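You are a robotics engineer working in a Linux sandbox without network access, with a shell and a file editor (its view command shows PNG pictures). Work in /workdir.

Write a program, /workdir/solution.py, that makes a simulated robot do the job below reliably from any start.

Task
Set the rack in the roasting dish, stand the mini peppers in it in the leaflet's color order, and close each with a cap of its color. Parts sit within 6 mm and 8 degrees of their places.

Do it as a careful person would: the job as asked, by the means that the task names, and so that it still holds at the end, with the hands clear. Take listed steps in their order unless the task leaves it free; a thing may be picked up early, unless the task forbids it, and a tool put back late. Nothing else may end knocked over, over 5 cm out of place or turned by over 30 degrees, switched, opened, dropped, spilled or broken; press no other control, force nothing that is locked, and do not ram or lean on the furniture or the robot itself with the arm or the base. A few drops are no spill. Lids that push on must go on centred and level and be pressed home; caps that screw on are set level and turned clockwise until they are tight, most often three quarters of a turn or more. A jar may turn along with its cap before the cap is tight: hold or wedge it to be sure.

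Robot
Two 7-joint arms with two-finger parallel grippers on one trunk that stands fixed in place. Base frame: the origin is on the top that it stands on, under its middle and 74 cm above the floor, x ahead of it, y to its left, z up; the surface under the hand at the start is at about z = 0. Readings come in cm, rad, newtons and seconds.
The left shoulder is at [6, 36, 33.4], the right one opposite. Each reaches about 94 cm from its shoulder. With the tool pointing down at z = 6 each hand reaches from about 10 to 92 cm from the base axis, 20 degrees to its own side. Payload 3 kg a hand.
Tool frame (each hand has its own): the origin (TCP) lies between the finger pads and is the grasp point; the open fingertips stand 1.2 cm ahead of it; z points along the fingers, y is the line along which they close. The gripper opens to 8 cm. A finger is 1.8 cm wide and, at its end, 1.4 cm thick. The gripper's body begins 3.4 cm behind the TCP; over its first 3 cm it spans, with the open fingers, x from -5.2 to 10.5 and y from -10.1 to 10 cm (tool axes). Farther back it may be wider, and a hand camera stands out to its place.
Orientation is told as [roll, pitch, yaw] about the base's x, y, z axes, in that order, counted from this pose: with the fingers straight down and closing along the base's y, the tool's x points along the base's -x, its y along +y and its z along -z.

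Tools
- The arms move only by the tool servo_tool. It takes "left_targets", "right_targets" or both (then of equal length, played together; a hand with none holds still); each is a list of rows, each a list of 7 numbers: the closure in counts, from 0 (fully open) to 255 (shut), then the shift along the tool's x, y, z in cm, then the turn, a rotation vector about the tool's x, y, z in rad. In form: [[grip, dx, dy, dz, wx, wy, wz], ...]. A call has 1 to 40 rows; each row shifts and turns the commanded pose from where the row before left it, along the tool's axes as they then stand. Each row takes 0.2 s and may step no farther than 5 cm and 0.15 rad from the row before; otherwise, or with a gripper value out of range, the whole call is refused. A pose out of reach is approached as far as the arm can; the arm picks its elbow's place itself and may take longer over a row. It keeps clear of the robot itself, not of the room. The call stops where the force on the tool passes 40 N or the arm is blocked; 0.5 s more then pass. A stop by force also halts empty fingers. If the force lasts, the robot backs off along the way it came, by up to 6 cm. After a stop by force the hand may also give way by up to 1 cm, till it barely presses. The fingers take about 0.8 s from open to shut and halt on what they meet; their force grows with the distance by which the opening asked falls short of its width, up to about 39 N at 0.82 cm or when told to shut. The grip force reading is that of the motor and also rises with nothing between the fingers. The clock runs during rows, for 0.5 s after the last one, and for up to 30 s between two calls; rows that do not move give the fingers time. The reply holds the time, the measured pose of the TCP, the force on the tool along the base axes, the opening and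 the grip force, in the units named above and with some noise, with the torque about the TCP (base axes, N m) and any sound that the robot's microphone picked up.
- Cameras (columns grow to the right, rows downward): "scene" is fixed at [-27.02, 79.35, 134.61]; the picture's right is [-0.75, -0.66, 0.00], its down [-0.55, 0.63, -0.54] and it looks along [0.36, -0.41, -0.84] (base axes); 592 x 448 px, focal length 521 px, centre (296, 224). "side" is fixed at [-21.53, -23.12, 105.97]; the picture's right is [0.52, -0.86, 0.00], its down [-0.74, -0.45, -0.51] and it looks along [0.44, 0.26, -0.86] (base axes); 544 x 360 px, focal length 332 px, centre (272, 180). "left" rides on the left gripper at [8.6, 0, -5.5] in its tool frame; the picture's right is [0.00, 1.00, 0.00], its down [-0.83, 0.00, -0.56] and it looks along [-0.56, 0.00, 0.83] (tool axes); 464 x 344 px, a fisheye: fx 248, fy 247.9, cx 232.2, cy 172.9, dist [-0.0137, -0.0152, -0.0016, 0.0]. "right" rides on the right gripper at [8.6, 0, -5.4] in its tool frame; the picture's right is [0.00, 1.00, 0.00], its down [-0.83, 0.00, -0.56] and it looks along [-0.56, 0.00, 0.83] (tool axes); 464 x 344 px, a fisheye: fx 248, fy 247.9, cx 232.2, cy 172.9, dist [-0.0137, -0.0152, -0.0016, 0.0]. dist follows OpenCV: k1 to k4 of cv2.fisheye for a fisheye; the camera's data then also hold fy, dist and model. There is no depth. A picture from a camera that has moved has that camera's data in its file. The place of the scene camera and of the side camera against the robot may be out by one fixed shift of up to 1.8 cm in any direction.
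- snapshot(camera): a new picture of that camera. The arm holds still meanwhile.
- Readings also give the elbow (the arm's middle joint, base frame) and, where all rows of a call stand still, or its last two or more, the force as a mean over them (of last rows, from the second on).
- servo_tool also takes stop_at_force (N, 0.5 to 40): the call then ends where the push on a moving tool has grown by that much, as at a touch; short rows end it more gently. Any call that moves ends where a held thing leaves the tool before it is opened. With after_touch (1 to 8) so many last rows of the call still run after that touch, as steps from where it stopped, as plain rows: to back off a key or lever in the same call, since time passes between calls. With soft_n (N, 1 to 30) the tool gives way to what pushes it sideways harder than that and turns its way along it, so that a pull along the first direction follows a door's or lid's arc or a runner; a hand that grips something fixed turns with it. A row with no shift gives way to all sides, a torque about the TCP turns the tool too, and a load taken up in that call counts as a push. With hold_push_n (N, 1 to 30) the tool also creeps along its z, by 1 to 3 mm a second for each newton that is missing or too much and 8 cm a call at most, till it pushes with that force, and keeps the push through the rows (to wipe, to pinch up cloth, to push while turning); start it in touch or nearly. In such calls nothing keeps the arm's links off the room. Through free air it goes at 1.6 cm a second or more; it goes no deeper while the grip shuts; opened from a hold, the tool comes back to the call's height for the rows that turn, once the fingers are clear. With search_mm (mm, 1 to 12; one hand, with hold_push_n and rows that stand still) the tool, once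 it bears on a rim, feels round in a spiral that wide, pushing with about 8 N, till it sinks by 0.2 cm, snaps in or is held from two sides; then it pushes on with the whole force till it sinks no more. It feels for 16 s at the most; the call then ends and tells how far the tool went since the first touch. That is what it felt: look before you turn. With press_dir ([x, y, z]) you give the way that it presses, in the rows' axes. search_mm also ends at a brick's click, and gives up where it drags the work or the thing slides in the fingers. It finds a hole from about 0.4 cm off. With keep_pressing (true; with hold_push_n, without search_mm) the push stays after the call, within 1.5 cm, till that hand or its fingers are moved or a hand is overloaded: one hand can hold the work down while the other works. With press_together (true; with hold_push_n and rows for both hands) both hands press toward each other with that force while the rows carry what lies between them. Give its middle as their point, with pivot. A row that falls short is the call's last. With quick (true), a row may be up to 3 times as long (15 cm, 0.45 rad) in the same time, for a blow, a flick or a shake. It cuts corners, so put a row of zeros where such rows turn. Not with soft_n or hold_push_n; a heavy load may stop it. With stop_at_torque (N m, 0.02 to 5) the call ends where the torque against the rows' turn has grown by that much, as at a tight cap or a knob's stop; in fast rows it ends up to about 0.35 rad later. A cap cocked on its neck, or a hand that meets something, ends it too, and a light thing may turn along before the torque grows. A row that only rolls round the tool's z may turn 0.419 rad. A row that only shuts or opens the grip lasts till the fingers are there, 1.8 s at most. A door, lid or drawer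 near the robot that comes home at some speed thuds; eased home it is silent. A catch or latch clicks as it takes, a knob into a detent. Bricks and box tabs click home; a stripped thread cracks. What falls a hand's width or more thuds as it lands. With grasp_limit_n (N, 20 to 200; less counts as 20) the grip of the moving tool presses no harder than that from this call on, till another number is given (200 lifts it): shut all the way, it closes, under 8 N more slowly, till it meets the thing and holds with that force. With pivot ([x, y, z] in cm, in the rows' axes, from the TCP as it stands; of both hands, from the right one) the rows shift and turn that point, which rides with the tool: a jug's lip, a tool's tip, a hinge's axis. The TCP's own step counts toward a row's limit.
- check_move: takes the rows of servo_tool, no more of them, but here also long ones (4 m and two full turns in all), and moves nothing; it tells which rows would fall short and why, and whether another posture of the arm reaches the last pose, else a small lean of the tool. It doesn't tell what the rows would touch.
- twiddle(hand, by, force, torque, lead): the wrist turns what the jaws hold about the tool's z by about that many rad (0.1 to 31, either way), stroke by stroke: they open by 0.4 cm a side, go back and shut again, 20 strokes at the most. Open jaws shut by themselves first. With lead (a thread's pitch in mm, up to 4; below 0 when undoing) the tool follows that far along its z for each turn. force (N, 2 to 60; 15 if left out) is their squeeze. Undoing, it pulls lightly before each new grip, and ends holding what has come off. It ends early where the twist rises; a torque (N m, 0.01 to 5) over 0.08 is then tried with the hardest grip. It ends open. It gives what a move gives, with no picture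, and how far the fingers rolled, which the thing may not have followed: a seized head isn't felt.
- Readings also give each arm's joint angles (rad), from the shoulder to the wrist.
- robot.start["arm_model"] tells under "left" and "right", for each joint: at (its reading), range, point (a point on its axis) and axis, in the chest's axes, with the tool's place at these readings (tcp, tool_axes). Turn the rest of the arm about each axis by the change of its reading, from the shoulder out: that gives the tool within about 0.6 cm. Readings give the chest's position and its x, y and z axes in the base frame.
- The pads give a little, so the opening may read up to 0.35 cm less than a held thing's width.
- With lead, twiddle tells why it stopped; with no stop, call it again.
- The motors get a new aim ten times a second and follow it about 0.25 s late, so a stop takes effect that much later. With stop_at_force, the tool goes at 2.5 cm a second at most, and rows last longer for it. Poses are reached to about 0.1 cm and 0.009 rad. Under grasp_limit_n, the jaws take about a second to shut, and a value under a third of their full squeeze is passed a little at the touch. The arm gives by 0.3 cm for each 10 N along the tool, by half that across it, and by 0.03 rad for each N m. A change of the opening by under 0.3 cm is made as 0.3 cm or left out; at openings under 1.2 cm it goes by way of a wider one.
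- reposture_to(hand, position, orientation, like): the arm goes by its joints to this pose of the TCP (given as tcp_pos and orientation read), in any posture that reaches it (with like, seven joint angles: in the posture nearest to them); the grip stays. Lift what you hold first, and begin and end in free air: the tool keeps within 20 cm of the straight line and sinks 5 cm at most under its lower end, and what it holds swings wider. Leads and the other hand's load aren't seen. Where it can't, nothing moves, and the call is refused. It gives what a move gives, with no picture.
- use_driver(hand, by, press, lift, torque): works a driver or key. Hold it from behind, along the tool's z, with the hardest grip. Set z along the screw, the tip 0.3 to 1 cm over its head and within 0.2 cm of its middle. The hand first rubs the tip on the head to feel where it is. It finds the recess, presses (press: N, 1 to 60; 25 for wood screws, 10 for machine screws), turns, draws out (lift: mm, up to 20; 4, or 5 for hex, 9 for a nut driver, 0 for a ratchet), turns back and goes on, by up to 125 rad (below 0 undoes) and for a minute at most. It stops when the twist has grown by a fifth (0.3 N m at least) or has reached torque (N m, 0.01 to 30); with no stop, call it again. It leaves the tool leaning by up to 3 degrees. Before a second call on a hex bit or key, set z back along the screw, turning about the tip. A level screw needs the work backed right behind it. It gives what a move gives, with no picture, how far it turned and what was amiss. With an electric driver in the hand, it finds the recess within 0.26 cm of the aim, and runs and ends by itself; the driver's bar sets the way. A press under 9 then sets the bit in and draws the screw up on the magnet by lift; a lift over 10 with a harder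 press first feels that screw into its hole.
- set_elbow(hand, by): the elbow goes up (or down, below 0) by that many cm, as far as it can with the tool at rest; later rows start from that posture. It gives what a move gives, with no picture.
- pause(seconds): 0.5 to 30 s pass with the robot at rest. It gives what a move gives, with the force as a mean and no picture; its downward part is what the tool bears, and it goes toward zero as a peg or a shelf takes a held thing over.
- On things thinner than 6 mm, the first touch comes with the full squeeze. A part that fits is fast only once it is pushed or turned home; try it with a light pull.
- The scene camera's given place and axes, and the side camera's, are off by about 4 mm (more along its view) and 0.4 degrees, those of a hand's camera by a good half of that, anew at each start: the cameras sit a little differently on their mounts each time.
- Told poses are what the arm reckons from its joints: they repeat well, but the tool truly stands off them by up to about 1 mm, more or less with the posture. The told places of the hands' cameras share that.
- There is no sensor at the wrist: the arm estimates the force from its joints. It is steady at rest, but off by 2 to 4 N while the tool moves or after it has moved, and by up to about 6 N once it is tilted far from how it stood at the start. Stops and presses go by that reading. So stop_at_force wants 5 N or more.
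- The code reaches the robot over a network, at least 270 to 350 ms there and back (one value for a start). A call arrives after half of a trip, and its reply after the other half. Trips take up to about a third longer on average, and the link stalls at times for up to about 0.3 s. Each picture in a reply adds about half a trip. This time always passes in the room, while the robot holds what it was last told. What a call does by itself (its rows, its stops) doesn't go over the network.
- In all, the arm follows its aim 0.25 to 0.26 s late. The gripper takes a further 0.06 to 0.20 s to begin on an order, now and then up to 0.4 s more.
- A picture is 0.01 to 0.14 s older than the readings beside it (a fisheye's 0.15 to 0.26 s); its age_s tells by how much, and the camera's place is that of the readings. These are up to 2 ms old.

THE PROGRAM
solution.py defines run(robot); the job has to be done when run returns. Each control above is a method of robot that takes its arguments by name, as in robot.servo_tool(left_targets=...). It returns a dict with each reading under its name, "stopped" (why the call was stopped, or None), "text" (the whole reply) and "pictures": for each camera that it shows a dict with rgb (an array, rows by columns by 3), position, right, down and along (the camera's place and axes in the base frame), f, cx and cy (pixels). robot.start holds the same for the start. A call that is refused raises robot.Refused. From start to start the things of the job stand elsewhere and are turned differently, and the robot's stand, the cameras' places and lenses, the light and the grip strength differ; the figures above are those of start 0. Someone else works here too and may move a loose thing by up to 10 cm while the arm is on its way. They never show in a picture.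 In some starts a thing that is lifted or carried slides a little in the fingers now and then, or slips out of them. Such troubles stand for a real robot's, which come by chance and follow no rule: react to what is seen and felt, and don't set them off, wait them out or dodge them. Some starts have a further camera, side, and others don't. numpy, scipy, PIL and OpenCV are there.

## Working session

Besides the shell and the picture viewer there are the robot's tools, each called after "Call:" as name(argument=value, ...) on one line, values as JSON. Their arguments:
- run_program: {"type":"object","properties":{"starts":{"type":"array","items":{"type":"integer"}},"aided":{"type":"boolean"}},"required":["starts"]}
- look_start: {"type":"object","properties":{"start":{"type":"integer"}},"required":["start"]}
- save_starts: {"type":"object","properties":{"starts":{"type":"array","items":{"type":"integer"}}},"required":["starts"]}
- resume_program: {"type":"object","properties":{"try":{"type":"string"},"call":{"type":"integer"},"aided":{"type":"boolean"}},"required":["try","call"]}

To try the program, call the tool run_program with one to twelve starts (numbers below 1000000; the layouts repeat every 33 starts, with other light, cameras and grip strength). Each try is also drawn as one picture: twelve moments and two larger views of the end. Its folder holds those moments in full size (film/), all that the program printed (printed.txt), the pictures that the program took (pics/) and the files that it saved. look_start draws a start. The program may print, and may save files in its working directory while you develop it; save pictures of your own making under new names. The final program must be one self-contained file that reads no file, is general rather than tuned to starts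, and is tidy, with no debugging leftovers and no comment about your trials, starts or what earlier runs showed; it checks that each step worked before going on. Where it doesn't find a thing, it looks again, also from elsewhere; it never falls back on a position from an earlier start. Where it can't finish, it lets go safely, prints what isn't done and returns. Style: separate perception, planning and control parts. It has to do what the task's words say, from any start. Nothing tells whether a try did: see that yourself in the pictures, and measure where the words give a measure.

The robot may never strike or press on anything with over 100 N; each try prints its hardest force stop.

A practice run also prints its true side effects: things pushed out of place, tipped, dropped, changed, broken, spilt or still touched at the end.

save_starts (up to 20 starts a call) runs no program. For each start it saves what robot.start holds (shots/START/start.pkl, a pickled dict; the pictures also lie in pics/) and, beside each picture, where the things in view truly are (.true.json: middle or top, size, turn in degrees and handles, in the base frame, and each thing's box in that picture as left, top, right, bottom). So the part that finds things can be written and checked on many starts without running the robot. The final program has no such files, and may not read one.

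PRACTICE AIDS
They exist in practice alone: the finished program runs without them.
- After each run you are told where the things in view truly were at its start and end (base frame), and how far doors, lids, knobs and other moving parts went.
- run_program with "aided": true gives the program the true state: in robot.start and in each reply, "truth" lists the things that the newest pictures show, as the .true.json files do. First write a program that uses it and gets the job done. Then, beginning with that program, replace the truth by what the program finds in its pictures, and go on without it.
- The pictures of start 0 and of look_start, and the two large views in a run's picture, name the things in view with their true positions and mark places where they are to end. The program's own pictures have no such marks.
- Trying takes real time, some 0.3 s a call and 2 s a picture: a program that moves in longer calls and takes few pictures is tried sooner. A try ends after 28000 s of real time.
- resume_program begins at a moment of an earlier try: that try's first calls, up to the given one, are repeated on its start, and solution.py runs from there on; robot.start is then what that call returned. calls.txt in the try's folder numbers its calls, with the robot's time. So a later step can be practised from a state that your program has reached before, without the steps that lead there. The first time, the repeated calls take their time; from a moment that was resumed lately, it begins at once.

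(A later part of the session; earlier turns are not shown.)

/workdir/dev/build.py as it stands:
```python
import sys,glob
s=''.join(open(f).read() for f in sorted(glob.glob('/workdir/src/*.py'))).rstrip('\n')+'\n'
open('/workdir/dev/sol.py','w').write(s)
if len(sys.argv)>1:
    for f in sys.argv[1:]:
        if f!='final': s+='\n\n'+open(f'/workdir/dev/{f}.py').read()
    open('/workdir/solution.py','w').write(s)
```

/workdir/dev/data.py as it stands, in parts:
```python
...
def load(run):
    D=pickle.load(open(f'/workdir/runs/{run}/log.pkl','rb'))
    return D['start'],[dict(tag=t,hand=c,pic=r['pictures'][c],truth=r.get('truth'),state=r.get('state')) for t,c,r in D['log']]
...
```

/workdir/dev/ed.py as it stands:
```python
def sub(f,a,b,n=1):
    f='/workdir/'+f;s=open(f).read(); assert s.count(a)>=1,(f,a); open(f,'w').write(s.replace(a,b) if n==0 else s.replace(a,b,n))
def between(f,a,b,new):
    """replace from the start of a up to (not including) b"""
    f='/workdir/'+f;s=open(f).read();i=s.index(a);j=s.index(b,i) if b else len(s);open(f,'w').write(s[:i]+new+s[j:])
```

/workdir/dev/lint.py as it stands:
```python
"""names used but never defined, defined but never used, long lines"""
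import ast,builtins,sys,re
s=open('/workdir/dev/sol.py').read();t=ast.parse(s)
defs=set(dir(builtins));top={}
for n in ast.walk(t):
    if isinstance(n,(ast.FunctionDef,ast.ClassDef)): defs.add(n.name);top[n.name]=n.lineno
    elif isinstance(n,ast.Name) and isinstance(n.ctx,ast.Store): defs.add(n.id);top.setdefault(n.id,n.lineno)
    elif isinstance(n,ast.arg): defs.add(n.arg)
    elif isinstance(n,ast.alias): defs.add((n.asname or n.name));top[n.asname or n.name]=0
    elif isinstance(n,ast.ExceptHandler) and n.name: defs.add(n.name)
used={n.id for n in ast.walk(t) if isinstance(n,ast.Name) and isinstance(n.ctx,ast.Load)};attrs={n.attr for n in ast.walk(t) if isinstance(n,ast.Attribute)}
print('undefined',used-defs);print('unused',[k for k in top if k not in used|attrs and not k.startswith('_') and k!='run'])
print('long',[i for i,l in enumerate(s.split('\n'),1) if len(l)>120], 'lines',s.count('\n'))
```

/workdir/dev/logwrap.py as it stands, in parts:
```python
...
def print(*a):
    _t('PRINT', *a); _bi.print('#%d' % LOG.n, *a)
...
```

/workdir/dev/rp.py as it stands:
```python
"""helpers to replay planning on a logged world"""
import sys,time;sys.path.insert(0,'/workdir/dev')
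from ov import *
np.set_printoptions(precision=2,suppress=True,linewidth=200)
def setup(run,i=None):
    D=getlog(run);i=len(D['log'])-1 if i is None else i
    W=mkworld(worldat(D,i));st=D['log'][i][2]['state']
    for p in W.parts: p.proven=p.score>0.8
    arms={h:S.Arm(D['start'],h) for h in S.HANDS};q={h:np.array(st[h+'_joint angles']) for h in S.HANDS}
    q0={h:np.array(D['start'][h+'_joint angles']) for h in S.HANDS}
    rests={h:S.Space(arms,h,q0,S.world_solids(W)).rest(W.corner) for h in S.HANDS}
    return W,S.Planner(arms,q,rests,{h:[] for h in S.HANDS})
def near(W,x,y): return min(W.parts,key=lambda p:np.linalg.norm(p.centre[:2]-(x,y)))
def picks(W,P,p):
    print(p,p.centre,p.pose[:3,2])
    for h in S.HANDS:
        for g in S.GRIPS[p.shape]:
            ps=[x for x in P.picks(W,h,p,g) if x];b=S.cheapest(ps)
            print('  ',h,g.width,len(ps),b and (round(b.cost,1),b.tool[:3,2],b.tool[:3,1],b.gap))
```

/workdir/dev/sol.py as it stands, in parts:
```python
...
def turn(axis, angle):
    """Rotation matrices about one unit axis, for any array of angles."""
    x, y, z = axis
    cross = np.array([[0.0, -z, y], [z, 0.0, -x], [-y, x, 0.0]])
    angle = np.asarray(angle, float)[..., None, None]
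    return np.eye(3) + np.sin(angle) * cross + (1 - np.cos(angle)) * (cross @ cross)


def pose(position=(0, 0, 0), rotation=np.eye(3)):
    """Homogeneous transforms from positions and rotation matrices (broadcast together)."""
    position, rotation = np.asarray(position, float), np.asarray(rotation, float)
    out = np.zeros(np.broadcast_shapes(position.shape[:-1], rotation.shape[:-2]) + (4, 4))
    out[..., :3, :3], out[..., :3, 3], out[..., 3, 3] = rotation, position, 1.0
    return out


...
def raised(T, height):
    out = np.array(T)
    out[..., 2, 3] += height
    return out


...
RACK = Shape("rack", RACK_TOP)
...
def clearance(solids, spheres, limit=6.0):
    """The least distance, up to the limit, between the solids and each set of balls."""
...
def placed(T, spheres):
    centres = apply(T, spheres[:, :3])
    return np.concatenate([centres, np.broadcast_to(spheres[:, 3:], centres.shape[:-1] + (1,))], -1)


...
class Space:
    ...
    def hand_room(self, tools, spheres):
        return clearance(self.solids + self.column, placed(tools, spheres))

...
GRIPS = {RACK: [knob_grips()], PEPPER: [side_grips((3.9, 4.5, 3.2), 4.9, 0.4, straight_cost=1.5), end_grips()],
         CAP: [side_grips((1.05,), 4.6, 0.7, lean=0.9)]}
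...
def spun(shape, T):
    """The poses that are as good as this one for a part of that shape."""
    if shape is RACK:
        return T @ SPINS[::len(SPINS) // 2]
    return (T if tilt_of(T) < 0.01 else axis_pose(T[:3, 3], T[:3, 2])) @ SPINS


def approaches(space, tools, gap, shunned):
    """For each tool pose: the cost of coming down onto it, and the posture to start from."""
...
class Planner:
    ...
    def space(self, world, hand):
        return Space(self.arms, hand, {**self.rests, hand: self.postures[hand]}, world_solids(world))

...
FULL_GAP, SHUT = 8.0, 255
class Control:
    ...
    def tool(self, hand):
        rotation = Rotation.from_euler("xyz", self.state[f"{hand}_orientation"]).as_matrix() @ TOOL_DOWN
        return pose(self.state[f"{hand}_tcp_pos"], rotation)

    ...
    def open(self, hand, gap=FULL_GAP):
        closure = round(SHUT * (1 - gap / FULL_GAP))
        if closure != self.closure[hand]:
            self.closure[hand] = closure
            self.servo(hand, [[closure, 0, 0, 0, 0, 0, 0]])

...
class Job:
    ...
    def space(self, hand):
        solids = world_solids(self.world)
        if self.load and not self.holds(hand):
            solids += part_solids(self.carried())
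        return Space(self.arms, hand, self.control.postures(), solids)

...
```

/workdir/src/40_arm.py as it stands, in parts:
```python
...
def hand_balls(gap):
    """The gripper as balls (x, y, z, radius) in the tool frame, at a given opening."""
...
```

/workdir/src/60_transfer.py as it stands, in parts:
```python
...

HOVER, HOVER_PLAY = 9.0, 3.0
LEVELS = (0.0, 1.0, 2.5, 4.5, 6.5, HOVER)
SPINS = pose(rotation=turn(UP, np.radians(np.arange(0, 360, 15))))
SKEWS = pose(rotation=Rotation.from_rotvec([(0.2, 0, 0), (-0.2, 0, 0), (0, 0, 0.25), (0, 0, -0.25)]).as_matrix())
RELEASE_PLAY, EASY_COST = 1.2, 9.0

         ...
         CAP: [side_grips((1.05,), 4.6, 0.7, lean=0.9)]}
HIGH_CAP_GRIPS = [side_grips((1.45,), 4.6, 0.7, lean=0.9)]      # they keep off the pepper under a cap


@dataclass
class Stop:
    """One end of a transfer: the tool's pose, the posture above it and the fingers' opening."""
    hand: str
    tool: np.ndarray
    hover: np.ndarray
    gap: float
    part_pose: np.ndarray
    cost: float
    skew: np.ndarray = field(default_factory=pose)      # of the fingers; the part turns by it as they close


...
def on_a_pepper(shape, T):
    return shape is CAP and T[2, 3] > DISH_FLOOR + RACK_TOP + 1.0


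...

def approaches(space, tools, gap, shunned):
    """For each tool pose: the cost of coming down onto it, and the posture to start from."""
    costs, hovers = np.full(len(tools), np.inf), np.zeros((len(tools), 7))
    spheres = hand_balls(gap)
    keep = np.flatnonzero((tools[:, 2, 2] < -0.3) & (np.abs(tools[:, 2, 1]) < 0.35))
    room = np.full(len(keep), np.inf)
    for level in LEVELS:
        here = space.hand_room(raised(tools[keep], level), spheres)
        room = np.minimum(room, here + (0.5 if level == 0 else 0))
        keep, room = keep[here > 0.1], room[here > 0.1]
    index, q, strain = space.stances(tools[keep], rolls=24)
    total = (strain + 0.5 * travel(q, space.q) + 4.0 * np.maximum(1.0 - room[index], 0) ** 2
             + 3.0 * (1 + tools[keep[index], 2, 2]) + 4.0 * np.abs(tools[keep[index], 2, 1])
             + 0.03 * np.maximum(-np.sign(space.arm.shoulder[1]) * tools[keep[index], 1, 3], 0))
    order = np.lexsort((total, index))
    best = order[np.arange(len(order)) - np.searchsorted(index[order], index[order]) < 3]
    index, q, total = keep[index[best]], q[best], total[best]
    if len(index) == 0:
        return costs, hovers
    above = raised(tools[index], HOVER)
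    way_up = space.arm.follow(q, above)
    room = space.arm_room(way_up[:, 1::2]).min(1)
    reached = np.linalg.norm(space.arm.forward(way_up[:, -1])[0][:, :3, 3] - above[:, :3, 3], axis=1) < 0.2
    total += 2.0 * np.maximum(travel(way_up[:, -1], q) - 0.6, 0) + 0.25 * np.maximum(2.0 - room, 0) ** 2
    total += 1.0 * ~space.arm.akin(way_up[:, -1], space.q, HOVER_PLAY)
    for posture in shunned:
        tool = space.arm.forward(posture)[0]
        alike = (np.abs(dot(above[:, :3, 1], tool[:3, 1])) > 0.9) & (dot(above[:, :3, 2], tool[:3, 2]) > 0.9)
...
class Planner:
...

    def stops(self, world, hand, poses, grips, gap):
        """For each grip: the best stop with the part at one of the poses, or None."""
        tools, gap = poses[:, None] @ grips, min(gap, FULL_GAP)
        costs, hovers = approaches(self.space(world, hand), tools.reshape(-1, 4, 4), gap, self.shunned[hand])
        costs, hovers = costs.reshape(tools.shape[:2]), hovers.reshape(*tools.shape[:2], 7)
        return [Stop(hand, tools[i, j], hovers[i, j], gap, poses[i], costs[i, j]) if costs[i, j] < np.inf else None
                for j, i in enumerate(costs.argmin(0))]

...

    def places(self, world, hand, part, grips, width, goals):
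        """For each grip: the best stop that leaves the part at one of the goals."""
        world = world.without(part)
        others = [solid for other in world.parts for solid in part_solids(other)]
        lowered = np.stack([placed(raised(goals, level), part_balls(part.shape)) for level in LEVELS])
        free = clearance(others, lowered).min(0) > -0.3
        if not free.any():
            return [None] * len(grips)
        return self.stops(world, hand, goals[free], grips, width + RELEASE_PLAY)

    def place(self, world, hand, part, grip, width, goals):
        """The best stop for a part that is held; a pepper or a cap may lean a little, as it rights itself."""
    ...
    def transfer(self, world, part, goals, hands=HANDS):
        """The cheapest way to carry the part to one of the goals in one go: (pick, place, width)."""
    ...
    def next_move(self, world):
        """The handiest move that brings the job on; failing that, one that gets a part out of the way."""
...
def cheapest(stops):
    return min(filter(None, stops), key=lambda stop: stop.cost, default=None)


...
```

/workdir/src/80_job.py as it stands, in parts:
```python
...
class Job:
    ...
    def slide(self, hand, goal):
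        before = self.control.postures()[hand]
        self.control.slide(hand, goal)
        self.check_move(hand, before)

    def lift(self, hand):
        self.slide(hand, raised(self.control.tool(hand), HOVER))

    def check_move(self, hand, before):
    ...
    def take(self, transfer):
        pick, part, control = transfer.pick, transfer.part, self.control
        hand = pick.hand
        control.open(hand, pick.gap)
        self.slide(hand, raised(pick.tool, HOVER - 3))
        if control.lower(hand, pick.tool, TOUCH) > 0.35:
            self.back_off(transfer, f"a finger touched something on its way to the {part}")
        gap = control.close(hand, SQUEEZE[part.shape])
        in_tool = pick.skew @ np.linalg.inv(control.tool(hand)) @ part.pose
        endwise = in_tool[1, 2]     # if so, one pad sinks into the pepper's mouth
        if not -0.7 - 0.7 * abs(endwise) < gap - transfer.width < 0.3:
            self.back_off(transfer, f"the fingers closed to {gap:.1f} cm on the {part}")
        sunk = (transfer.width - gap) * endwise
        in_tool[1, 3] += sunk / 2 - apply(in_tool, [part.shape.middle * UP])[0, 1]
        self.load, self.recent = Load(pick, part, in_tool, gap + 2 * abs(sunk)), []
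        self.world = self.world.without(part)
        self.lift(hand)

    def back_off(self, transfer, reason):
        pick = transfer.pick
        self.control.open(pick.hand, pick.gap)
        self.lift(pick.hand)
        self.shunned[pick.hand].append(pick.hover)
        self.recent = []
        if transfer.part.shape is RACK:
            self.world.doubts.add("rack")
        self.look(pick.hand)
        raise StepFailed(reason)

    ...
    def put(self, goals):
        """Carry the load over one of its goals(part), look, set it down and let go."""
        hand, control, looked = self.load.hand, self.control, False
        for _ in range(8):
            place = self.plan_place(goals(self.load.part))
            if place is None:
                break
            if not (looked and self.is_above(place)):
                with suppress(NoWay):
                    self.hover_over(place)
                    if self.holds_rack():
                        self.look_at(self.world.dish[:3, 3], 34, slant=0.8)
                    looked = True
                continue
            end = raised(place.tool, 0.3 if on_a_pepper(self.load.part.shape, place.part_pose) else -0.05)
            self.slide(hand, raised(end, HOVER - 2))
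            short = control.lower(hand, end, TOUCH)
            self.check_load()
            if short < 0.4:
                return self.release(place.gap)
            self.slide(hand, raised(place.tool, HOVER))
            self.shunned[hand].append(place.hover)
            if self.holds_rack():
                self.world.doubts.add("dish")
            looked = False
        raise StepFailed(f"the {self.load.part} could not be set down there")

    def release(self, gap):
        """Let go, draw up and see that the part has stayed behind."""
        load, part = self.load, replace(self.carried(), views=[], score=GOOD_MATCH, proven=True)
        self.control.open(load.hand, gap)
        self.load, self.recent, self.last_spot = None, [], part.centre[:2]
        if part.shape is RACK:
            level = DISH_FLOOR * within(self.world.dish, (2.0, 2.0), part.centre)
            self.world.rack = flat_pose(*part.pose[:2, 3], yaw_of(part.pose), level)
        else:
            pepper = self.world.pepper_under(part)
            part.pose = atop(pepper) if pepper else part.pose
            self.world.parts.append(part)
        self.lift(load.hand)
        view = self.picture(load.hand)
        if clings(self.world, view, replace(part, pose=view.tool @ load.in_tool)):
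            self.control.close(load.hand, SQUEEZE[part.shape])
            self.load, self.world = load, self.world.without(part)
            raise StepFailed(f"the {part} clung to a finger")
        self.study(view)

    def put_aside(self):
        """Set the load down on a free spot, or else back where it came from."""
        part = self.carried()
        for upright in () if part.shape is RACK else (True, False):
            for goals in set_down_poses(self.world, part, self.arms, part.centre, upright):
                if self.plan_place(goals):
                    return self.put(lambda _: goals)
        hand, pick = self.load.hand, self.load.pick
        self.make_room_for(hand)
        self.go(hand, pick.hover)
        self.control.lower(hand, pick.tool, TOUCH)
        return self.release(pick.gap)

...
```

View /workdir/view/a.png

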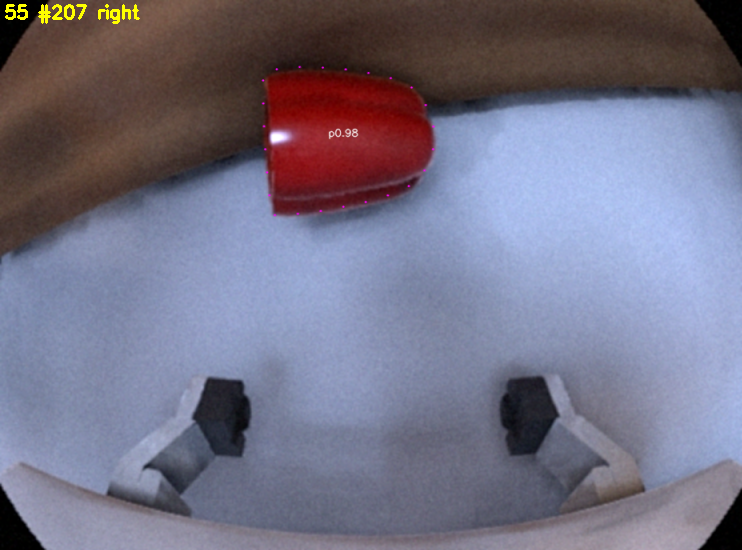

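```bash
cd /workdir/dev && export OMP_NUM_THREADS=1 && sed -n '/^def hand_balls/,/^class\|^def [a-gi-z]/p' ../src/40_arm.py | head -40; cat > q.py <<'EOF'
from rp import *
from scipy.spatial.transform import Rotation as R
W,P=setup('025_start83',55);p=near(W,66,-26)
print(p.centre,p.pose[:3,2])
g=S.GRIPS[S.PEPPER][1];poses=S.spun(p.shape,p.pose)
sp=P.space(W,'right')
for name,rv in [('0',(0,0,0)),('z+.25',(0,0,.25)),('z-.25',(0,0,-.25)),('z+.4',(0,0,.4)),('z-.4',(0,0,-.4)),('x+.2',(.2,0,0)),('x-.2',(-.2,0,0)),('x+z+',(.2,0,.25)),('x+z-',(.2,0,-.25)),('x-z+',(-.2,0,.25)),('x-z-',(-.2,0,-.25))]:
    sk=S.pose(rotation=R.from_rotvec(rv).as_matrix())
    T=(poses[:,None]@(g.tools@sk)).reshape(-1,4,4)
    T=T[(T[:,2,2]<-0.3)&(np.abs(T[:,2,1])<0.35)]
    room=np.min([sp.hand_room(S.raised(T,l),S.hand_balls(7.5)) for l in S.LEVELS],0)
    c,h=S.approaches(sp,T,7.5,[])
    k=room.argmax()
    print(name,'room %.2f'%room[k],T[k,:3,2],T[k,:3,1],'n room>0.1',(room>0.1).sum(),'feasible',np.isfinite(c).sum(),'%.1f'%c.min(), T[c.argmin(),:3,2], room[c.argmin()].round(2))
EOF
python3 q.py
```

```text
def hand_balls(gap):
    """The gripper as balls (x, y, z, radius) in the tool frame, at a given opening."""
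    finger = np.vstack([balls(grid((-0.6, 0.0, 0.6), (0.35, 1.15), (0.9, 0.0)), 0.4),
                        balls(grid((-0.5, 0.5), (1.45,), (-1.0,)), 0.55),
                        balls(grid((-0.5, 0.5), (1.95,), (-1.9, -2.9)), 0.7)]) + (0, gap / 2, 0, 0)
    return np.vstack([
        finger, finger * (1, -1, 1, 1),
        balls(grid((-0.9, 0.9), np.linspace(-9.2, 9.2, 13), (-4.6,)), 1.2),
        balls(grid((0.0,), np.linspace(-7.8, 7.8, 7), (-6.6, -9.0)), 2.9),
        balls(grid((-4.6, -3.4), (-1.1, 0.0, 1.1), (-4.7, -6.3, -7.8)), 0.75),
        balls(grid((9.2,), (-1.0, 0.0, 1.0), (-5.3,)), 0.75),
        balls(grid((9.3,), (-0.6, 0.6), (-6.5,)), 1.9),
        balls([(6.6, 0, -8.0), (4.6, 0, -9.0)], 1.1),
        balls([(0, 5.0, -14.0), (0, 7.6, -13.7), (0, -8.5, -12.0)], 2.4),
        balls([(0, 0, -14.0)], 5.0)])


class Arm:
[ 66.34 -25.92   2.49] [-0.37 -0.93  0.07]
0 room -0.71 [ 0.85 -0.37 -0.38] [-0.37 -0.93  0.07] n room>0.1 0 feasible 0 inf [-0.02 -0.06 -1.  ] -8.57
z+.25 room -0.73 [ 0.85 -0.37 -0.38] [-0.45 -0.88 -0.16] n room>0.1 0 feasible 0 inf [-0.02 -0.06 -1.  ] -7.58
z-.25 room -0.52 [ 0.85 -0.37 -0.38] [-0.27 -0.92  0.29] n room>0.1 0 feasible 0 inf [-0.02 -0.06 -1.  ] -9.01
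z+.4 room -0.65 [ 0.85 -0.37 -0.38] [-0.49 -0.82 -0.3 ] n room>0.1 0 feasible 0 inf [-0.02 -0.06 -1.  ] -6.74
z-.4 room -0.27 [ 0.64 -0.31 -0.71] [ 0.08  0.94 -0.34] n room>0.1 0 feasible 0 inf [-0.02 -0.06 -1.  ] -9.02
x+.2 room -0.62 [ 0.91 -0.17 -0.39] [-0.19 -0.98 -0.01] n room>0.1 0 feasible 0 inf [ 0.05  0.12 -0.99] -8.09
x-.2 room -0.12 [ 0.61 -0.08 -0.79] [0.25 0.96 0.09] n room>0.1 0 feasible 0 inf [-0.1  -0.24 -0.96] -9.04
x+z+ room -0.58 [ 0.86 -0.17 -0.48] [-0.31 -0.92 -0.25] n room>0.1 0 feasible 0 inf [ 0.07  0.11 -0.99] -6.95
x+z- room -0.58 [ 0.9  -0.17 -0.41] [-0.09 -0.97  0.21] n room>0.1 0 feasible 0 inf [ 0.03  0.13 -0.99] -8.68
x-z+ room -0.78 [ 0.63 -0.09 -0.77] [0.43 0.87 0.24] n room>0.1 0 feasible 0 inf [-0.12 -0.23 -0.97] -8.2
x-z- room -0.42 [ 0.59 -0.08 -0.8 ] [ 0.06  1.   -0.06] n room>0.1 0 feasible 0 inf [-0.07 -0.25 -0.97] -9.31
```

```bash
cd /workdir/dev && export OMP_NUM_THREADS=1 && cat > q.py <<'EOF'
from rp import *
from scipy.spatial.transform import Rotation as R
W,P=setup('025_start83',55);p=near(W,66,-26)
g=S.GRIPS[S.PEPPER][1]
sp=P.space(W,'right')
for dx in (0,0.3):
  p.pose=S.pose((dx,0,0))@p.pose;sp=P.space(W,'right');poses=S.spun(p.shape,p.pose)
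  for gap in (7.5,8.0):
    for a in (0.2,0.3,0.4,0.5,0.6):
        sk=S.pose(p.centre,S.turn(S.UP,a))@S.pose(-p.centre)
        T=(sk@poses[:,None]@g.tools).reshape(-1,4,4)
        T=T[(T[:,2,2]<-0.3)&(np.abs(T[:,2,1])<0.35)]
        room=np.min([sp.hand_room(S.raised(T,l),S.hand_balls(gap)) for l in S.LEVELS],0)
        c,h=S.approaches(sp,T,gap,[])
        k=room.argmax()
        per=np.array([[S.clearance([s],S.placed(S.raised(T[k],l),S.hand_balls(gap))) for l in S.LEVELS] for s in sp.solids]).min(1)
        print(dx,gap,a,'room %.2f'%room[k],T[k,:3,2],T[k,:3,1],'n',(room>0.1).sum(),'feasible',np.isfinite(c).sum(),'%.1f'%c.min(), T[c.argmin(),:3,2], {int(j):round(float(per[j]),2) for j in np.argsort(per)[:3]})
EOF
python3 q.py
```

```text
0 7.5 0.2 room -0.33 [ 0.59 -0.16 -0.79] [ 0.18  0.98 -0.07] n 0 feasible 0 inf [-0.01 -0.06 -1.  ] {3: -0.33, 21: 0.56, 1: 0.56}
0 7.5 0.3 room -0.13 [ 0.6  -0.1  -0.79] [ 0.08  0.99 -0.07] n 0 feasible 0 inf [-0.01 -0.07 -1.  ] {3: -0.13, 21: 0.43, 20: 0.56}
0 7.5 0.4 room -0.02 [ 0.61 -0.04 -0.79] [-0.02  1.   -0.07] n 0 feasible 0 inf [ 0.   -0.07 -1.  ] {3: -0.02, 21: 0.34, 20: 0.38}
0 7.5 0.5 room 0.00 [ 0.61  0.02 -0.79] [-0.12  0.99 -0.07] n 0 feasible 0 inf [ 0.01 -0.06 -1.  ] {3: 0.0, 20: 0.16, 21: 0.21}
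0 7.5 0.6 room -0.08 [ 0.61  0.08 -0.79] [-0.22  0.97 -0.07] n 0 feasible 0 inf [ 0.01 -0.06 -1.  ] {20: -0.08, 3: -0.06, 21: 0.24}
0 8.0 0.2 room -0.33 [ 0.59 -0.16 -0.79] [ 0.18  0.98 -0.07] n 0 feasible 0 inf [-0.01 -0.06 -1.  ] {3: -0.33, 1: 0.52, 0: 0.67}
0 8.0 0.3 room -0.13 [ 0.6  -0.1  -0.79] [ 0.08  0.99 -0.07] n 0 feasible 0 inf [-0.01 -0.07 -1.  ] {3: -0.13, 0: 0.67, 21: 0.68}
0 8.0 0.4 room -0.02 [ 0.61 -0.04 -0.79] [-0.02  1.   -0.07] n 0 feasible 0 inf [ 0.   -0.07 -1.  ] {3: -0.02, 21: 0.58, 20: 0.61}
0 8.0 0.5 room 0.00 [ 0.61  0.02 -0.79] [-0.12  0.99 -0.07] n 0 feasible 0 inf [ 0.01 -0.06 -1.  ] {3: 0.0, 20: 0.38, 21: 0.46}
0 8.0 0.6 room -0.06 [ 0.61  0.08 -0.79] [-0.22  0.97 -0.07] n 0 feasible 0 inf [ 0.01 -0.06 -1.  ] {3: -0.06, 20: 0.17, 1: 0.37}
0.3 7.5 0.2 room -0.63 [ 0.59 -0.16 -0.79] [ 0.18  0.98 -0.07] n 0 feasible 0 inf [-0.01 -0.06 -1.  ] {3: -0.63, 1: 0.26, 21: 0.56}
0.3 7.5 0.3 room -0.43 [ 0.6  -0.1  -0.79] [ 0.08  0.99 -0.07] n 0 feasible 0 inf [-0.01 -0.07 -1.  ] {3: -0.43, 21: 0.43, 20: 0.56}
0.3 7.5 0.4 room -0.32 [ 0.61 -0.04 -0.79] [-0.02  1.   -0.07] n 0 feasible 0 inf [ 0.   -0.07 -1.  ] {3: -0.32, 21: 0.34, 20: 0.38}
0.3 7.5 0.5 room -0.29 [ 0.61  0.02 -0.79] [-0.12  0.99 -0.07] n 0 feasible 0 inf [ 0.01 -0.06 -1.  ] {3: -0.29, 20: 0.16, 21: 0.21}
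0.3 7.5 0.6 room -0.36 [ 0.61  0.08 -0.79] [-0.22  0.97 -0.07] n 0 feasible 0 inf [ 0.01 -0.06 -1.  ] {3: -0.36, 20: -0.08, 1: 0.13}
0.3 8.0 0.2 room -0.63 [ 0.59 -0.16 -0.79] [ 0.18  0.98 -0.07] n 0 feasible 0 inf [-0.01 -0.06 -1.  ] {3: -0.63, 1: 0.22, 0: 0.67}
0.3 8.0 0.3 room -0.43 [ 0.6  -0.1  -0.79] [ 0.08  0.99 -0.07] n 0 feasible 0 inf [-0.01 -0.07 -1.  ] {3: -0.43, 0: 0.67, 21: 0.68}
0.3 8.0 0.4 room -0.32 [ 0.61 -0.04 -0.79] [-0.02  1.   -0.07] n 0 feasible 0 inf [ 0.   -0.07 -1.  ] {3: -0.32, 21: 0.58, 20: 0.61}
0.3 8.0 0.5 room -0.29 [ 0.61  0.02 -0.79] [-0.12  0.99 -0.07] n 0 feasible 0 inf [ 0.01 -0.06 -1.  ] {3: -0.29, 20: 0.38, 21: 0.46}
0.3 8.0 0.6 room -0.36 [ 0.61  0.08 -0.79] [-0.22  0.97 -0.07] n 0 feasible 0 inf [ 0.01 -0.06 -1.  ] {3: -0.36, 1: 0.07, 20: 0.17}
```

```bash
cd /workdir/dev && export OMP_NUM_THREADS=1 && cat > x.py <<'EOF'
from ed import *
f='src/60_transfer.py'
sub(f,"""HOVER, HOVER_PLAY = 9.0, 3.0
LEVELS = (0.0, 1.0, 2.5, 4.5, 6.5, HOVER)
""","""HOVER, LOW_HOVER, HOVER_PLAY = 9.0, 5.0, 3.0
LEVELS = np.array([0.0, 1.0, 2.5, 4.5, 6.5, HOVER])
""")
sub(f,'''    """One end of a transfer: the tool's pose, the posture above it and the fingers' opening."""
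    hand: str
    tool: np.ndarray
    hover: np.ndarray
    gap: float
''','''    """One end of a transfer: the tool's pose, the posture a rise above it and the fingers' opening."""
    hand: str
    tool: np.ndarray
    hover: np.ndarray
    rise: float
    gap: float
''')
sub(f,"def approaches(space, tools, gap, shunned):\n    \"\"\"For each tool pose: the cost of coming down onto it, and the posture to start from.\"\"\"",
"def approaches(space, tools, gap, rise, shunned):\n    \"\"\"For each tool pose: the cost of coming down onto it from so far above, and the posture to start from.\"\"\"")
sub(f,"    for level in LEVELS:\n        here","    for level in LEVELS * rise / HOVER:\n        here")
sub(f,"above = raised(tools[index], HOVER)","above = raised(tools[index], rise)")
between(f,"    def stops(self, world","    def places(self",'''    def stops(self, world, hand, poses, grips, gap, rise=HOVER):
        """For each grip: the best stop with the part at one of the poses, or None."""
        tools, gap = poses[:, None] @ grips, min(gap, FULL_GAP)
        costs, hovers = approaches(self.space(world, hand), tools.reshape(-1, 4, 4), gap, rise, self.shunned[hand])
        costs, hovers = costs.reshape(tools.shape[:2]), hovers.reshape(*tools.shape[:2], 7)
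        return [Stop(hand, tools[i, j], hovers[i, j], rise, gap, poses[i], costs[i, j])
                if costs[i, j] < np.inf else None for j, i in enumerate(costs.argmin(0))]

    def picks(self, world, hand, part, grips):
        """For each grip: the best stop that takes the part, if need be from low down or with the fingers askew."""
        def stops(play, extra_cost, skew=pose(), rise=HOVER):
            return [stop and replace(stop, cost=stop.cost + extra_cost, skew=skew)
                    for stop in self.stops(world, hand, poses, grips.tools @ skew, grips.width + play, rise)]

        key = (hand, part, id(grips))
        if key not in self.known_picks:
            poses = part.pose[None] if part.shape is RACK else spun(part.shape, part.pose)
            if on_a_pepper(part.shape, part.pose):
                poses = poses[np.abs(poses[:, 2, 1]) < 0.13]    # both pads level with its rim
            options = [stops(2.4, 0.0), stops(1.4, 1.0)]
            if part.shape is not RACK and not any(map(any, options)):
                options = [stops(1.9, 3.0, rise=LOW_HOVER)] + [
                    stops(1.9, cost, skew, rise) for skew in SKEWS for cost, rise in ((4.0, HOVER), (5.5, LOW_HOVER))]
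            self.known_picks[key] = [cheapest(alike) for alike in zip(*options)]
        return self.known_picks[key]

''')
f='src/80_job.py'
sub(f,'''    def lift(self, hand):
        self.slide(hand, raised(self.control.tool(hand), HOVER))
''','''    def lift(self, stop):
        self.slide(stop.hand, raised(self.control.tool(stop.hand), stop.rise))
''')
sub(f,"raised(pick.tool, HOVER - 3)","raised(pick.tool, min(pick.rise, HOVER - 3))")
sub(f,"        self.lift(hand)\n","        self.lift(pick)\n")
sub(f,"self.lift(pick.hand)","self.lift(pick)")
sub(f,"return self.release(place.gap)","return self.release(place)")
sub(f,"return self.release(pick.gap)","return self.release(pick)")
sub(f,"def release(self, gap):","def release(self, stop):")
sub(f,"self.control.open(load.hand, gap)","self.control.open(load.hand, stop.gap)")
sub(f,"self.lift(load.hand)","self.lift(stop)")
EOF
python3 x.py && python3 build.py && python3 lint.py; grep -n "lift(\|HOVER" ../src/80_job.py; cat > q.py <<'EOF'
from rp import *
W,P=setup('025_start83',55);p=near(W,66,-26)
for dx in (-0.2,0.2,0.3,0.2):
    p.pose=S.pose((dx,0,0))@p.pose;P.known_picks={};print(p.centre)
    for g in S.GRIPS[p.shape]:
        for b in sorted(filter(None,P.picks(W,'right',p,g)),key=lambda b:b.cost)[:3]:
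            print('  ',g.width,round(b.cost,1),b.tool[:3,3],b.tool[:3,2],b.tool[:3,1],b.tool[:3,0],b.rise,S.Rotation.from_matrix(b.skew[:3,:3]).as_rotvec())
    t=time.time();m=P.next_move(W);print(m and (m.transfer.cost,m.transfer.pick.rise),time.time()-t)
EOF
python3 q.py
```

```text
undefined set()
unused []
long [] lines 2490
105:    def lift(self, stop):
277:        return self.arms[stop.hand].akin(self.control.postures()[stop.hand], stop.hover, HOVER_PLAY)
309:        self.slide(hand, raised(pick.tool, min(pick.rise, HOVER - 3)))
321:        self.lift(pick)
326:        self.lift(pick)
353:            self.slide(hand, raised(end, HOVER - 2))
358:            self.slide(hand, raised(place.tool, HOVER))
377:        self.lift(stop)
[ 66.14 -25.92   2.49]
   5.6 10.9 [ 65.74 -25.61   3.12] [ 0.55 -0.27 -0.79] [ 0.17  0.96 -0.21] [-0.82  0.02 -0.57] 5.0 [ 0.    0.   -0.25]
   5.6 11.1 [ 65.6  -25.57   2.97] [ 0.78 -0.14 -0.61] [-0.22 -0.97 -0.06] [ 0.58 -0.18  0.79] 5.0 [0.2 0.  0. ]
   5.6 11.3 [ 65.54 -25.55   2.88] [ 0.85 -0.16 -0.5 ] [-0.21 -0.98 -0.04] [ 0.49 -0.13  0.86] 5.0 [0.2 0.  0. ]
(np.float64(14.70581188972132), 5.0) 4.0851616859436035
[ 66.34 -25.92   2.49]
   5.6 11.8 [ 65.74 -25.55   2.88] [ 0.85 -0.16 -0.5 ] [-0.21 -0.98 -0.04] [ 0.49 -0.13  0.86] 5.0 [0.2 0.  0. ]
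   5.6 12.0 [ 65.8  -25.57   2.97] [ 0.78 -0.14 -0.61] [-0.22 -0.97 -0.06] [ 0.58 -0.18  0.79] 5.0 [0.2 0.  0. ]
   5.6 12.4 [ 65.94 -25.61   3.12] [ 0.61 -0.08 -0.79] [0.25 0.96 0.09] [-0.75  0.26 -0.61] 5.0 [-0.2  0.   0. ]
(np.float64(15.65458598172056), 5.0) 3.7990498542785645
[ 66.64 -25.92   2.49]
   5.6 13.3 [ 66.04 -25.55   2.88] [ 0.85 -0.16 -0.5 ] [-0.21 -0.98 -0.04] [ 0.49 -0.13  0.86] 5.0 [0.2 0.  0. ]
   5.6 13.9 [ 66.1  -25.57   2.97] [ 0.78 -0.14 -0.61] [-0.22 -0.97 -0.06] [ 0.58 -0.18  0.79] 5.0 [0.2 0.  0. ]
(np.float64(17.15690750608495), 5.0) 3.894803047180176
[ 66.84 -25.92   2.49]
None 0.21000027656555176
```

```bash
cd /workdir/dev && export OMP_NUM_THREADS=1 && cat > x.py <<'EOF'
from ed import *
f='src/60_transfer.py'
sub(f,"""SKEWS = pose(rotation=Rotation.from_rotvec([(0.2, 0, 0), (-0.2, 0, 0), (0, 0, 0.25), (0, 0, -0.25)]).as_matrix())
""","")
sub(f,"""# they keep off the pepper under a cap

""",'''# they keep off the pepper under a cap


def skewed_styles(amount, cost):
    skews = amount * np.array([(0.2, 0, 0), (-0.2, 0, 0), (0, 0, 0.25), (0, 0, -0.25)])
    return [(1.9, pose(rotation=skew), rise, cost + 1.5 * (rise < HOVER))
            for skew in Rotation.from_rotvec(skews).as_matrix() for rise in (HOVER, LOW_HOVER)]


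# Ways to come at a part, in groups from roomy to cramped: (play of the fingers, their skew, rise, cost).
PICK_STYLES = ([(2.4, pose(), HOVER, 0.0), (1.4, pose(), HOVER, 1.0)],
               [(1.9, pose(), LOW_HOVER, 3.0)] + skewed_styles(1.0, 4.0), skewed_styles(1.8, 10.0))

''')
between(f,"    def picks(self, world","    def places(self",'''    def picks(self, world, hand, part, grips):
        """For each grip: the best stop that takes the part, in the roomiest style that can."""
        def stops(play, skew, rise, cost):
            return [stop and replace(stop, cost=stop.cost + cost, skew=skew)
                    for stop in self.stops(world, hand, poses, grips.tools @ skew, grips.width + play, rise)]

        key = (hand, part, id(grips))
        if key not in self.known_picks:
            poses = part.pose[None] if part.shape is RACK else spun(part.shape, part.pose)
            if on_a_pepper(part.shape, part.pose):
                poses = poses[np.abs(poses[:, 2, 1]) < 0.13]    # both pads level with its rim
            for styles in PICK_STYLES:
                self.known_picks[key] = [cheapest(alike) for alike in zip(*(stops(*style) for style in styles))]
                if any(self.known_picks[key]) or part.shape is RACK:
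                    break
        return self.known_picks[key]

''')
EOF
python3 x.py && python3 build.py && python3 lint.py; sed -i 's/(-0.2,0.2,0.3,0.2)/(0,0.3,0.2,0.2,0.3)/' q.py; python3 q.py
```

```text
undefined set()
unused []
long [] lines 2499
[ 66.34 -25.92   2.49]
   5.6 11.8 [ 65.74 -25.55   2.88] [ 0.85 -0.16 -0.5 ] [-0.21 -0.98 -0.04] [ 0.49 -0.13  0.86] 5.0 [0.2 0.  0. ]
   5.6 12.0 [ 65.8  -25.57   2.97] [ 0.78 -0.14 -0.61] [-0.22 -0.97 -0.06] [ 0.58 -0.18  0.79] 5.0 [0.2 0.  0. ]
   5.6 12.4 [ 65.94 -25.61   3.12] [ 0.61 -0.08 -0.79] [0.25 0.96 0.09] [-0.75  0.26 -0.61] 5.0 [-0.2  0.   0. ]
(np.float64(15.65458598172056), 5.0) 3.8095171451568604
[ 66.64 -25.92   2.49]
   5.6 13.3 [ 66.04 -25.55   2.88] [ 0.85 -0.16 -0.5 ] [-0.21 -0.98 -0.04] [ 0.49 -0.13  0.86] 5.0 [0.2 0.  0. ]
   5.6 13.9 [ 66.1  -25.57   2.97] [ 0.78 -0.14 -0.61] [-0.22 -0.97 -0.06] [ 0.58 -0.18  0.79] 5.0 [0.2 0.  0. ]
(np.float64(17.15690750608495), 5.0) 3.6627070903778076
[ 66.84 -25.92   2.49]
(np.float64(24.73068663038635), 5.0) 3.967312812805176
[ 67.04 -25.92   2.49]
(np.float64(26.686253044470348), 5.0) 4.07227087020874
[ 67.34 -25.92   2.49]
(np.float64(27.973016222893882), 5.0) 4.120123863220215
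```

```bash
cd /workdir/dev && export OMP_NUM_THREADS=1 && cat > q.py <<'EOF'
from rp import *
W,P=setup('025_start83',55);p=near(W,66,-26)
for dx in (0.5,0.5):
    p.pose=S.pose((dx,0,0))@p.pose;P.known_picks={};print(p.centre)
    m=P.next_move(W);b=m.transfer.pick;print(m.transfer.part,m.transfer.part.centre,b.hand,m.transfer.width,round(b.cost,1),b.tool[:3,3],b.tool[:3,2],b.tool[:3,1],b.rise,S.Rotation.from_matrix(b.skew[:3,:3]).as_rotvec())
    print([ (h,[x and round(x.cost,1) for x in P.picks(W,h,p,S.GRIPS[p.shape][1])]) for h in S.HANDS])
EOF
python3 q.py
```

```text
[ 66.84 -25.92   2.49]
red pepper [ 66.84 -25.92   2.49] left 5.6 19.8 [ 66.3  -25.57   2.97] [ 0.81  0.02 -0.59] [-0.09 -0.98 -0.15] 5.0 [0.36 0.   0.  ]
[('left', [None, None, None, None, np.float64(21.7), None, np.float64(19.8), None]), ('right', [None, None, None, None, None, None, None, None])]
[ 67.34 -25.92   2.49]
red pepper [ 67.34 -25.92   2.49] left 5.6 23.1 [ 66.74 -25.55   2.88] [ 0.87 -0.   -0.49] [-0.07 -0.99 -0.11] 5.0 [0.36 0.   0.  ]
[('left', [None, None, None, None, np.float64(23.1), None, None, None]), ('right', [None, None, None, None, None, None, None, None])]
```

```bash
cd /workdir && python3 dev/build.py logwrap
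```

```text
(no output)
```

Call:
run_program(starts=[83,116,149], aided=true)

```text
start 83: the program ran to its end; ended at 838 s after 414 calls; force stops 0; side effects: none; picture: runs/026_start83/film.png
truly, at the start (base frame, cm): cream roasting dish middle [26.3, 19.6, 1.7], turned -94.0 degrees; steel pepper rack middle [23.0, 60.3, 2.5], turned -93.0 degrees; red mini pepper middle [66.6, -25.8, 2.3], turned 155.0 degrees; red pepper cap middle [46.9, 54.6, 2.9], turned -90.0 degrees; yellow mini pepper middle [32.4, -12.6, 3.8], turned -84.0 degrees; yellow pepper cap middle [39.0, 46.9, 2.9], turned -50.0 degrees; green mini pepper middle [31.4, -39.4, 3.8], turned 56.0 degrees; green pepper cap middle [38.5, 76.4, 2.1], turned -148.0 degrees; orange mini pepper middle [29.2, -16.6, 3.3], turned -102.0 degrees; orange pepper cap middle [46.9, 62.4, 2.9], turned 30.0 degrees; orange mini pepper middle [33.2, -21.1, 3.8], turned -44.0 degrees; orange pepper cap middle [52.8, 46.8, 2.1], turned 109.0 degrees; green mini pepper middle [18.8, -10.1, 3.8], turned 49.0 degrees; green pepper cap middle [39.0, 54.6, 2.9], turned 110.0 degrees; yellow mini pepper middle [19.6, -36.1, 3.8], turned 52.0 degrees; yellow pepper cap middle [48.3, 76.0, 2.4], turned -131.0 degrees
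truly, at the end (base frame, cm): cream roasting dish middle [26.3, 19.6, 1.7], turned -94.0 degrees; steel pepper rack middle [26.2, 19.5, 2.9], turned 86.0 degrees; red mini pepper middle [21.3, 7.8, 3.2], turned 41.0 degrees; red pepper cap middle [21.4, 7.8, 7.3], turned -172.0 degrees; yellow mini pepper middle [30.7, 23.1, 3.2], turned -107.0 degrees; yellow pepper cap middle [30.8, 23.2, 7.3], turned -2.0 degrees; green mini pepper middle [22.2, 23.8, 3.2], turned 24.0 degrees; green pepper cap middle [30.3, 15.2, 7.3], turned 137.0 degrees; orange mini pepper middle [29.6, 7.1, 3.2], turned -139.0 degrees; orange pepper cap middle [22.7, 31.8, 7.3], turned -66.0 degrees; orange mini pepper middle [22.8, 31.8, 3.2], turned -55.0 degrees; orange pepper cap middle [29.6, 7.1, 7.3], turned -21.0 degrees; green mini pepper middle [30.2, 15.2, 3.2], turned -54.0 degrees; green pepper cap middle [22.3, 23.8, 7.3], turned -8.0 degrees; yellow mini pepper middle [21.8, 16.0, 3.2], turned -46.0 degrees; yellow pepper cap middle [21.7, 16.0, 7.3], turned -127.0 degrees
#47 Trying again: the fingers closed to 0.0 cm on the steel rack.
#124 Trying again: the right arm found no free way.
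#414 The job is done.
cpu 81 pics 91 t 838.1

start 116: the program ran to its end; ended at 781 s after 391 calls; force stops 0; side effects: none; picture: runs/026_start116/film.png
truly, at the start (base frame, cm): cream roasting dish middle [26.3, 19.6, 1.7], turned -94.0 degrees; steel pepper rack middle [23.0, 60.3, 2.5], turned -93.0 degrees; red mini pepper middle [66.6, -25.8, 2.3], turned 155.0 degrees; red pepper cap middle [46.9, 54.6, 2.9], turned -90.0 degrees; yellow mini pepper middle [32.4, -12.6, 3.8], turned -84.0 degrees; yellow pepper cap middle [39.0, 46.9, 2.9], turned -50.0 degrees; green mini pepper middle [31.4, -39.4, 3.8], turned 56.0 degrees; green pepper cap middle [38.5, 76.4, 2.1], turned -148.0 degrees; orange mini pepper middle [29.2, -16.6, 3.3], turned -102.0 degrees; orange pepper cap middle [46.9, 62.4, 2.9], turned 30.0 degrees; orange mini pepper middle [33.2, -21.1, 3.8], turned -44.0 degrees; orange pepper cap middle [52.8, 46.8, 2.1], turned 109.0 degrees; green mini pepper middle [18.8, -10.1, 3.8], turned 49.0 degrees; green pepper cap middle [39.0, 54.6, 2.9], turned 110.0 degrees; yellow mini pepper middle [19.6, -36.1, 3.8], turned 52.0 degrees; yellow pepper cap middle [48.3, 76.0, 2.4], turned -131.0 degrees
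truly, at the end (base frame, cm): cream roasting dish middle [26.3, 19.6, 1.7], turned -94.0 degrees; steel pepper rack middle [26.3, 19.5, 2.9], turned -94.0 degrees; red mini pepper middle [21.2, 7.9, 3.2], turned -91.0 degrees; red pepper cap middle [21.1, 8.0, 7.3], turned -149.0 degrees; yellow mini pepper middle [30.9, 23.3, 3.2], turned -136.0 degrees; yellow pepper cap middle [21.6, 15.8, 7.3], turned -120.0 degrees; green mini pepper middle [30.4, 15.3, 3.2], turned 38.0 degrees; green pepper cap middle [22.2, 24.1, 7.3], turned -118.0 degrees; orange mini pepper middle [29.6, 7.3, 3.2], turned -154.0 degrees; orange pepper cap middle [22.7, 32.0, 7.3], turned -65.0 degrees; orange mini pepper middle [22.8, 31.9, 3.2], turned -66.0 degrees; orange pepper cap middle [29.4, 7.3, 7.3], turned -76.0 degrees; green mini pepper middle [22.1, 24.0, 3.2], turned -28.0 degrees; green pepper cap middle [30.2, 15.2, 7.3], turned 5.0 degrees; yellow mini pepper middle [21.6, 15.8, 3.2], turned 36.0 degrees; yellow pepper cap middle [30.8, 23.4, 7.3], turned -19.0 degrees
#192 Trying again: no pepper can be brought to its place.
#205 Trying again: the red pepper slipped out of the fingers.
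#391 The job is done.
cpu 76 pics 85 t 781.1

start 149: the program ran to its end; ended at 927 s after 441 calls; force stops 0; side effects: none; picture: runs/026_start149/film.png
truly, at the start (base frame, cm): cream roasting dish middle [26.3, 19.6, 1.7], turned -94.0 degrees; steel pepper rack middle [23.0, 60.3, 2.5], turned -93.0 degrees; red mini pepper middle [66.6, -25.8, 2.3], turned 155.0 degrees; red pepper cap middle [46.9, 54.6, 2.9], turned -90.0 degrees; yellow mini pepper middle [32.4, -12.6, 3.8], turned -84.0 degrees; yellow pepper cap middle [39.0, 46.9, 2.9], turned -50.0 degrees; green mini pepper middle [31.4, -39.4, 3.8], turned 56.0 degrees; green pepper cap middle [38.5, 76.4, 2.1], turned -148.0 degrees; orange mini pepper middle [29.2, -16.6, 3.3], turned -102.0 degrees; orange pepper cap middle [46.9, 62.4, 2.9], turned 30.0 degrees; orange mini pepper middle [33.2, -21.1, 3.8], turned -44.0 degrees; orange pepper cap middle [52.8, 46.8, 2.1], turned 109.0 degrees; green mini pepper middle [18.8, -10.1, 3.8], turned 49.0 degrees; green pepper cap middle [39.0, 54.6, 2.9], turned 110.0 degrees; yellow mini pepper middle [19.6, -36.1, 3.8], turned 52.0 degrees; yellow pepper cap middle [48.3, 76.0, 2.4], turned -131.0 degrees
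truly, at the end (base frame, cm): cream roasting dish middle [26.3, 19.6, 1.7], turned -94.0 degrees; steel pepper rack middle [26.3, 19.6, 2.9], turned -94.0 degrees; red mini pepper middle [21.3, 7.8, 3.2], turned -20.0 degrees; red pepper cap middle [21.3, 7.7, 7.3], turned 167.0 degrees; yellow mini pepper middle [30.8, 23.3, 3.2], turned -130.0 degrees; yellow pepper cap middle [21.6, 16.0, 7.3], turned -125.0 degrees; green mini pepper middle [22.5, 23.8, 3.2], turned 30.0 degrees; green pepper cap middle [22.4, 23.8, 7.3], turned 76.0 degrees; orange mini pepper middle [29.8, 7.3, 3.2], turned -139.0 degrees; orange pepper cap middle [22.9, 31.8, 7.3], turned -37.0 degrees; orange mini pepper middle [22.9, 31.9, 3.2], turned -57.0 degrees; orange pepper cap middle [29.9, 7.4, 7.3], turned 51.0 degrees; green mini pepper middle [30.4, 15.3, 3.2], turned -42.0 degrees; green pepper cap middle [30.4, 15.2, 7.3], turned 34.0 degrees; yellow mini pepper middle [21.6, 16.0, 3.2], turned 41.0 degrees; yellow pepper cap middle [30.9, 23.3, 7.3], turned -44.0 degrees
#190 Trying again: no pepper can be brought to its place.
#210 Trying again: the red pepper can't be taken as it lies.
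#409 Trying again: the green cap need not go there after all.
#441 The job is done.
cpu 86 pics 96 t 926.8
```

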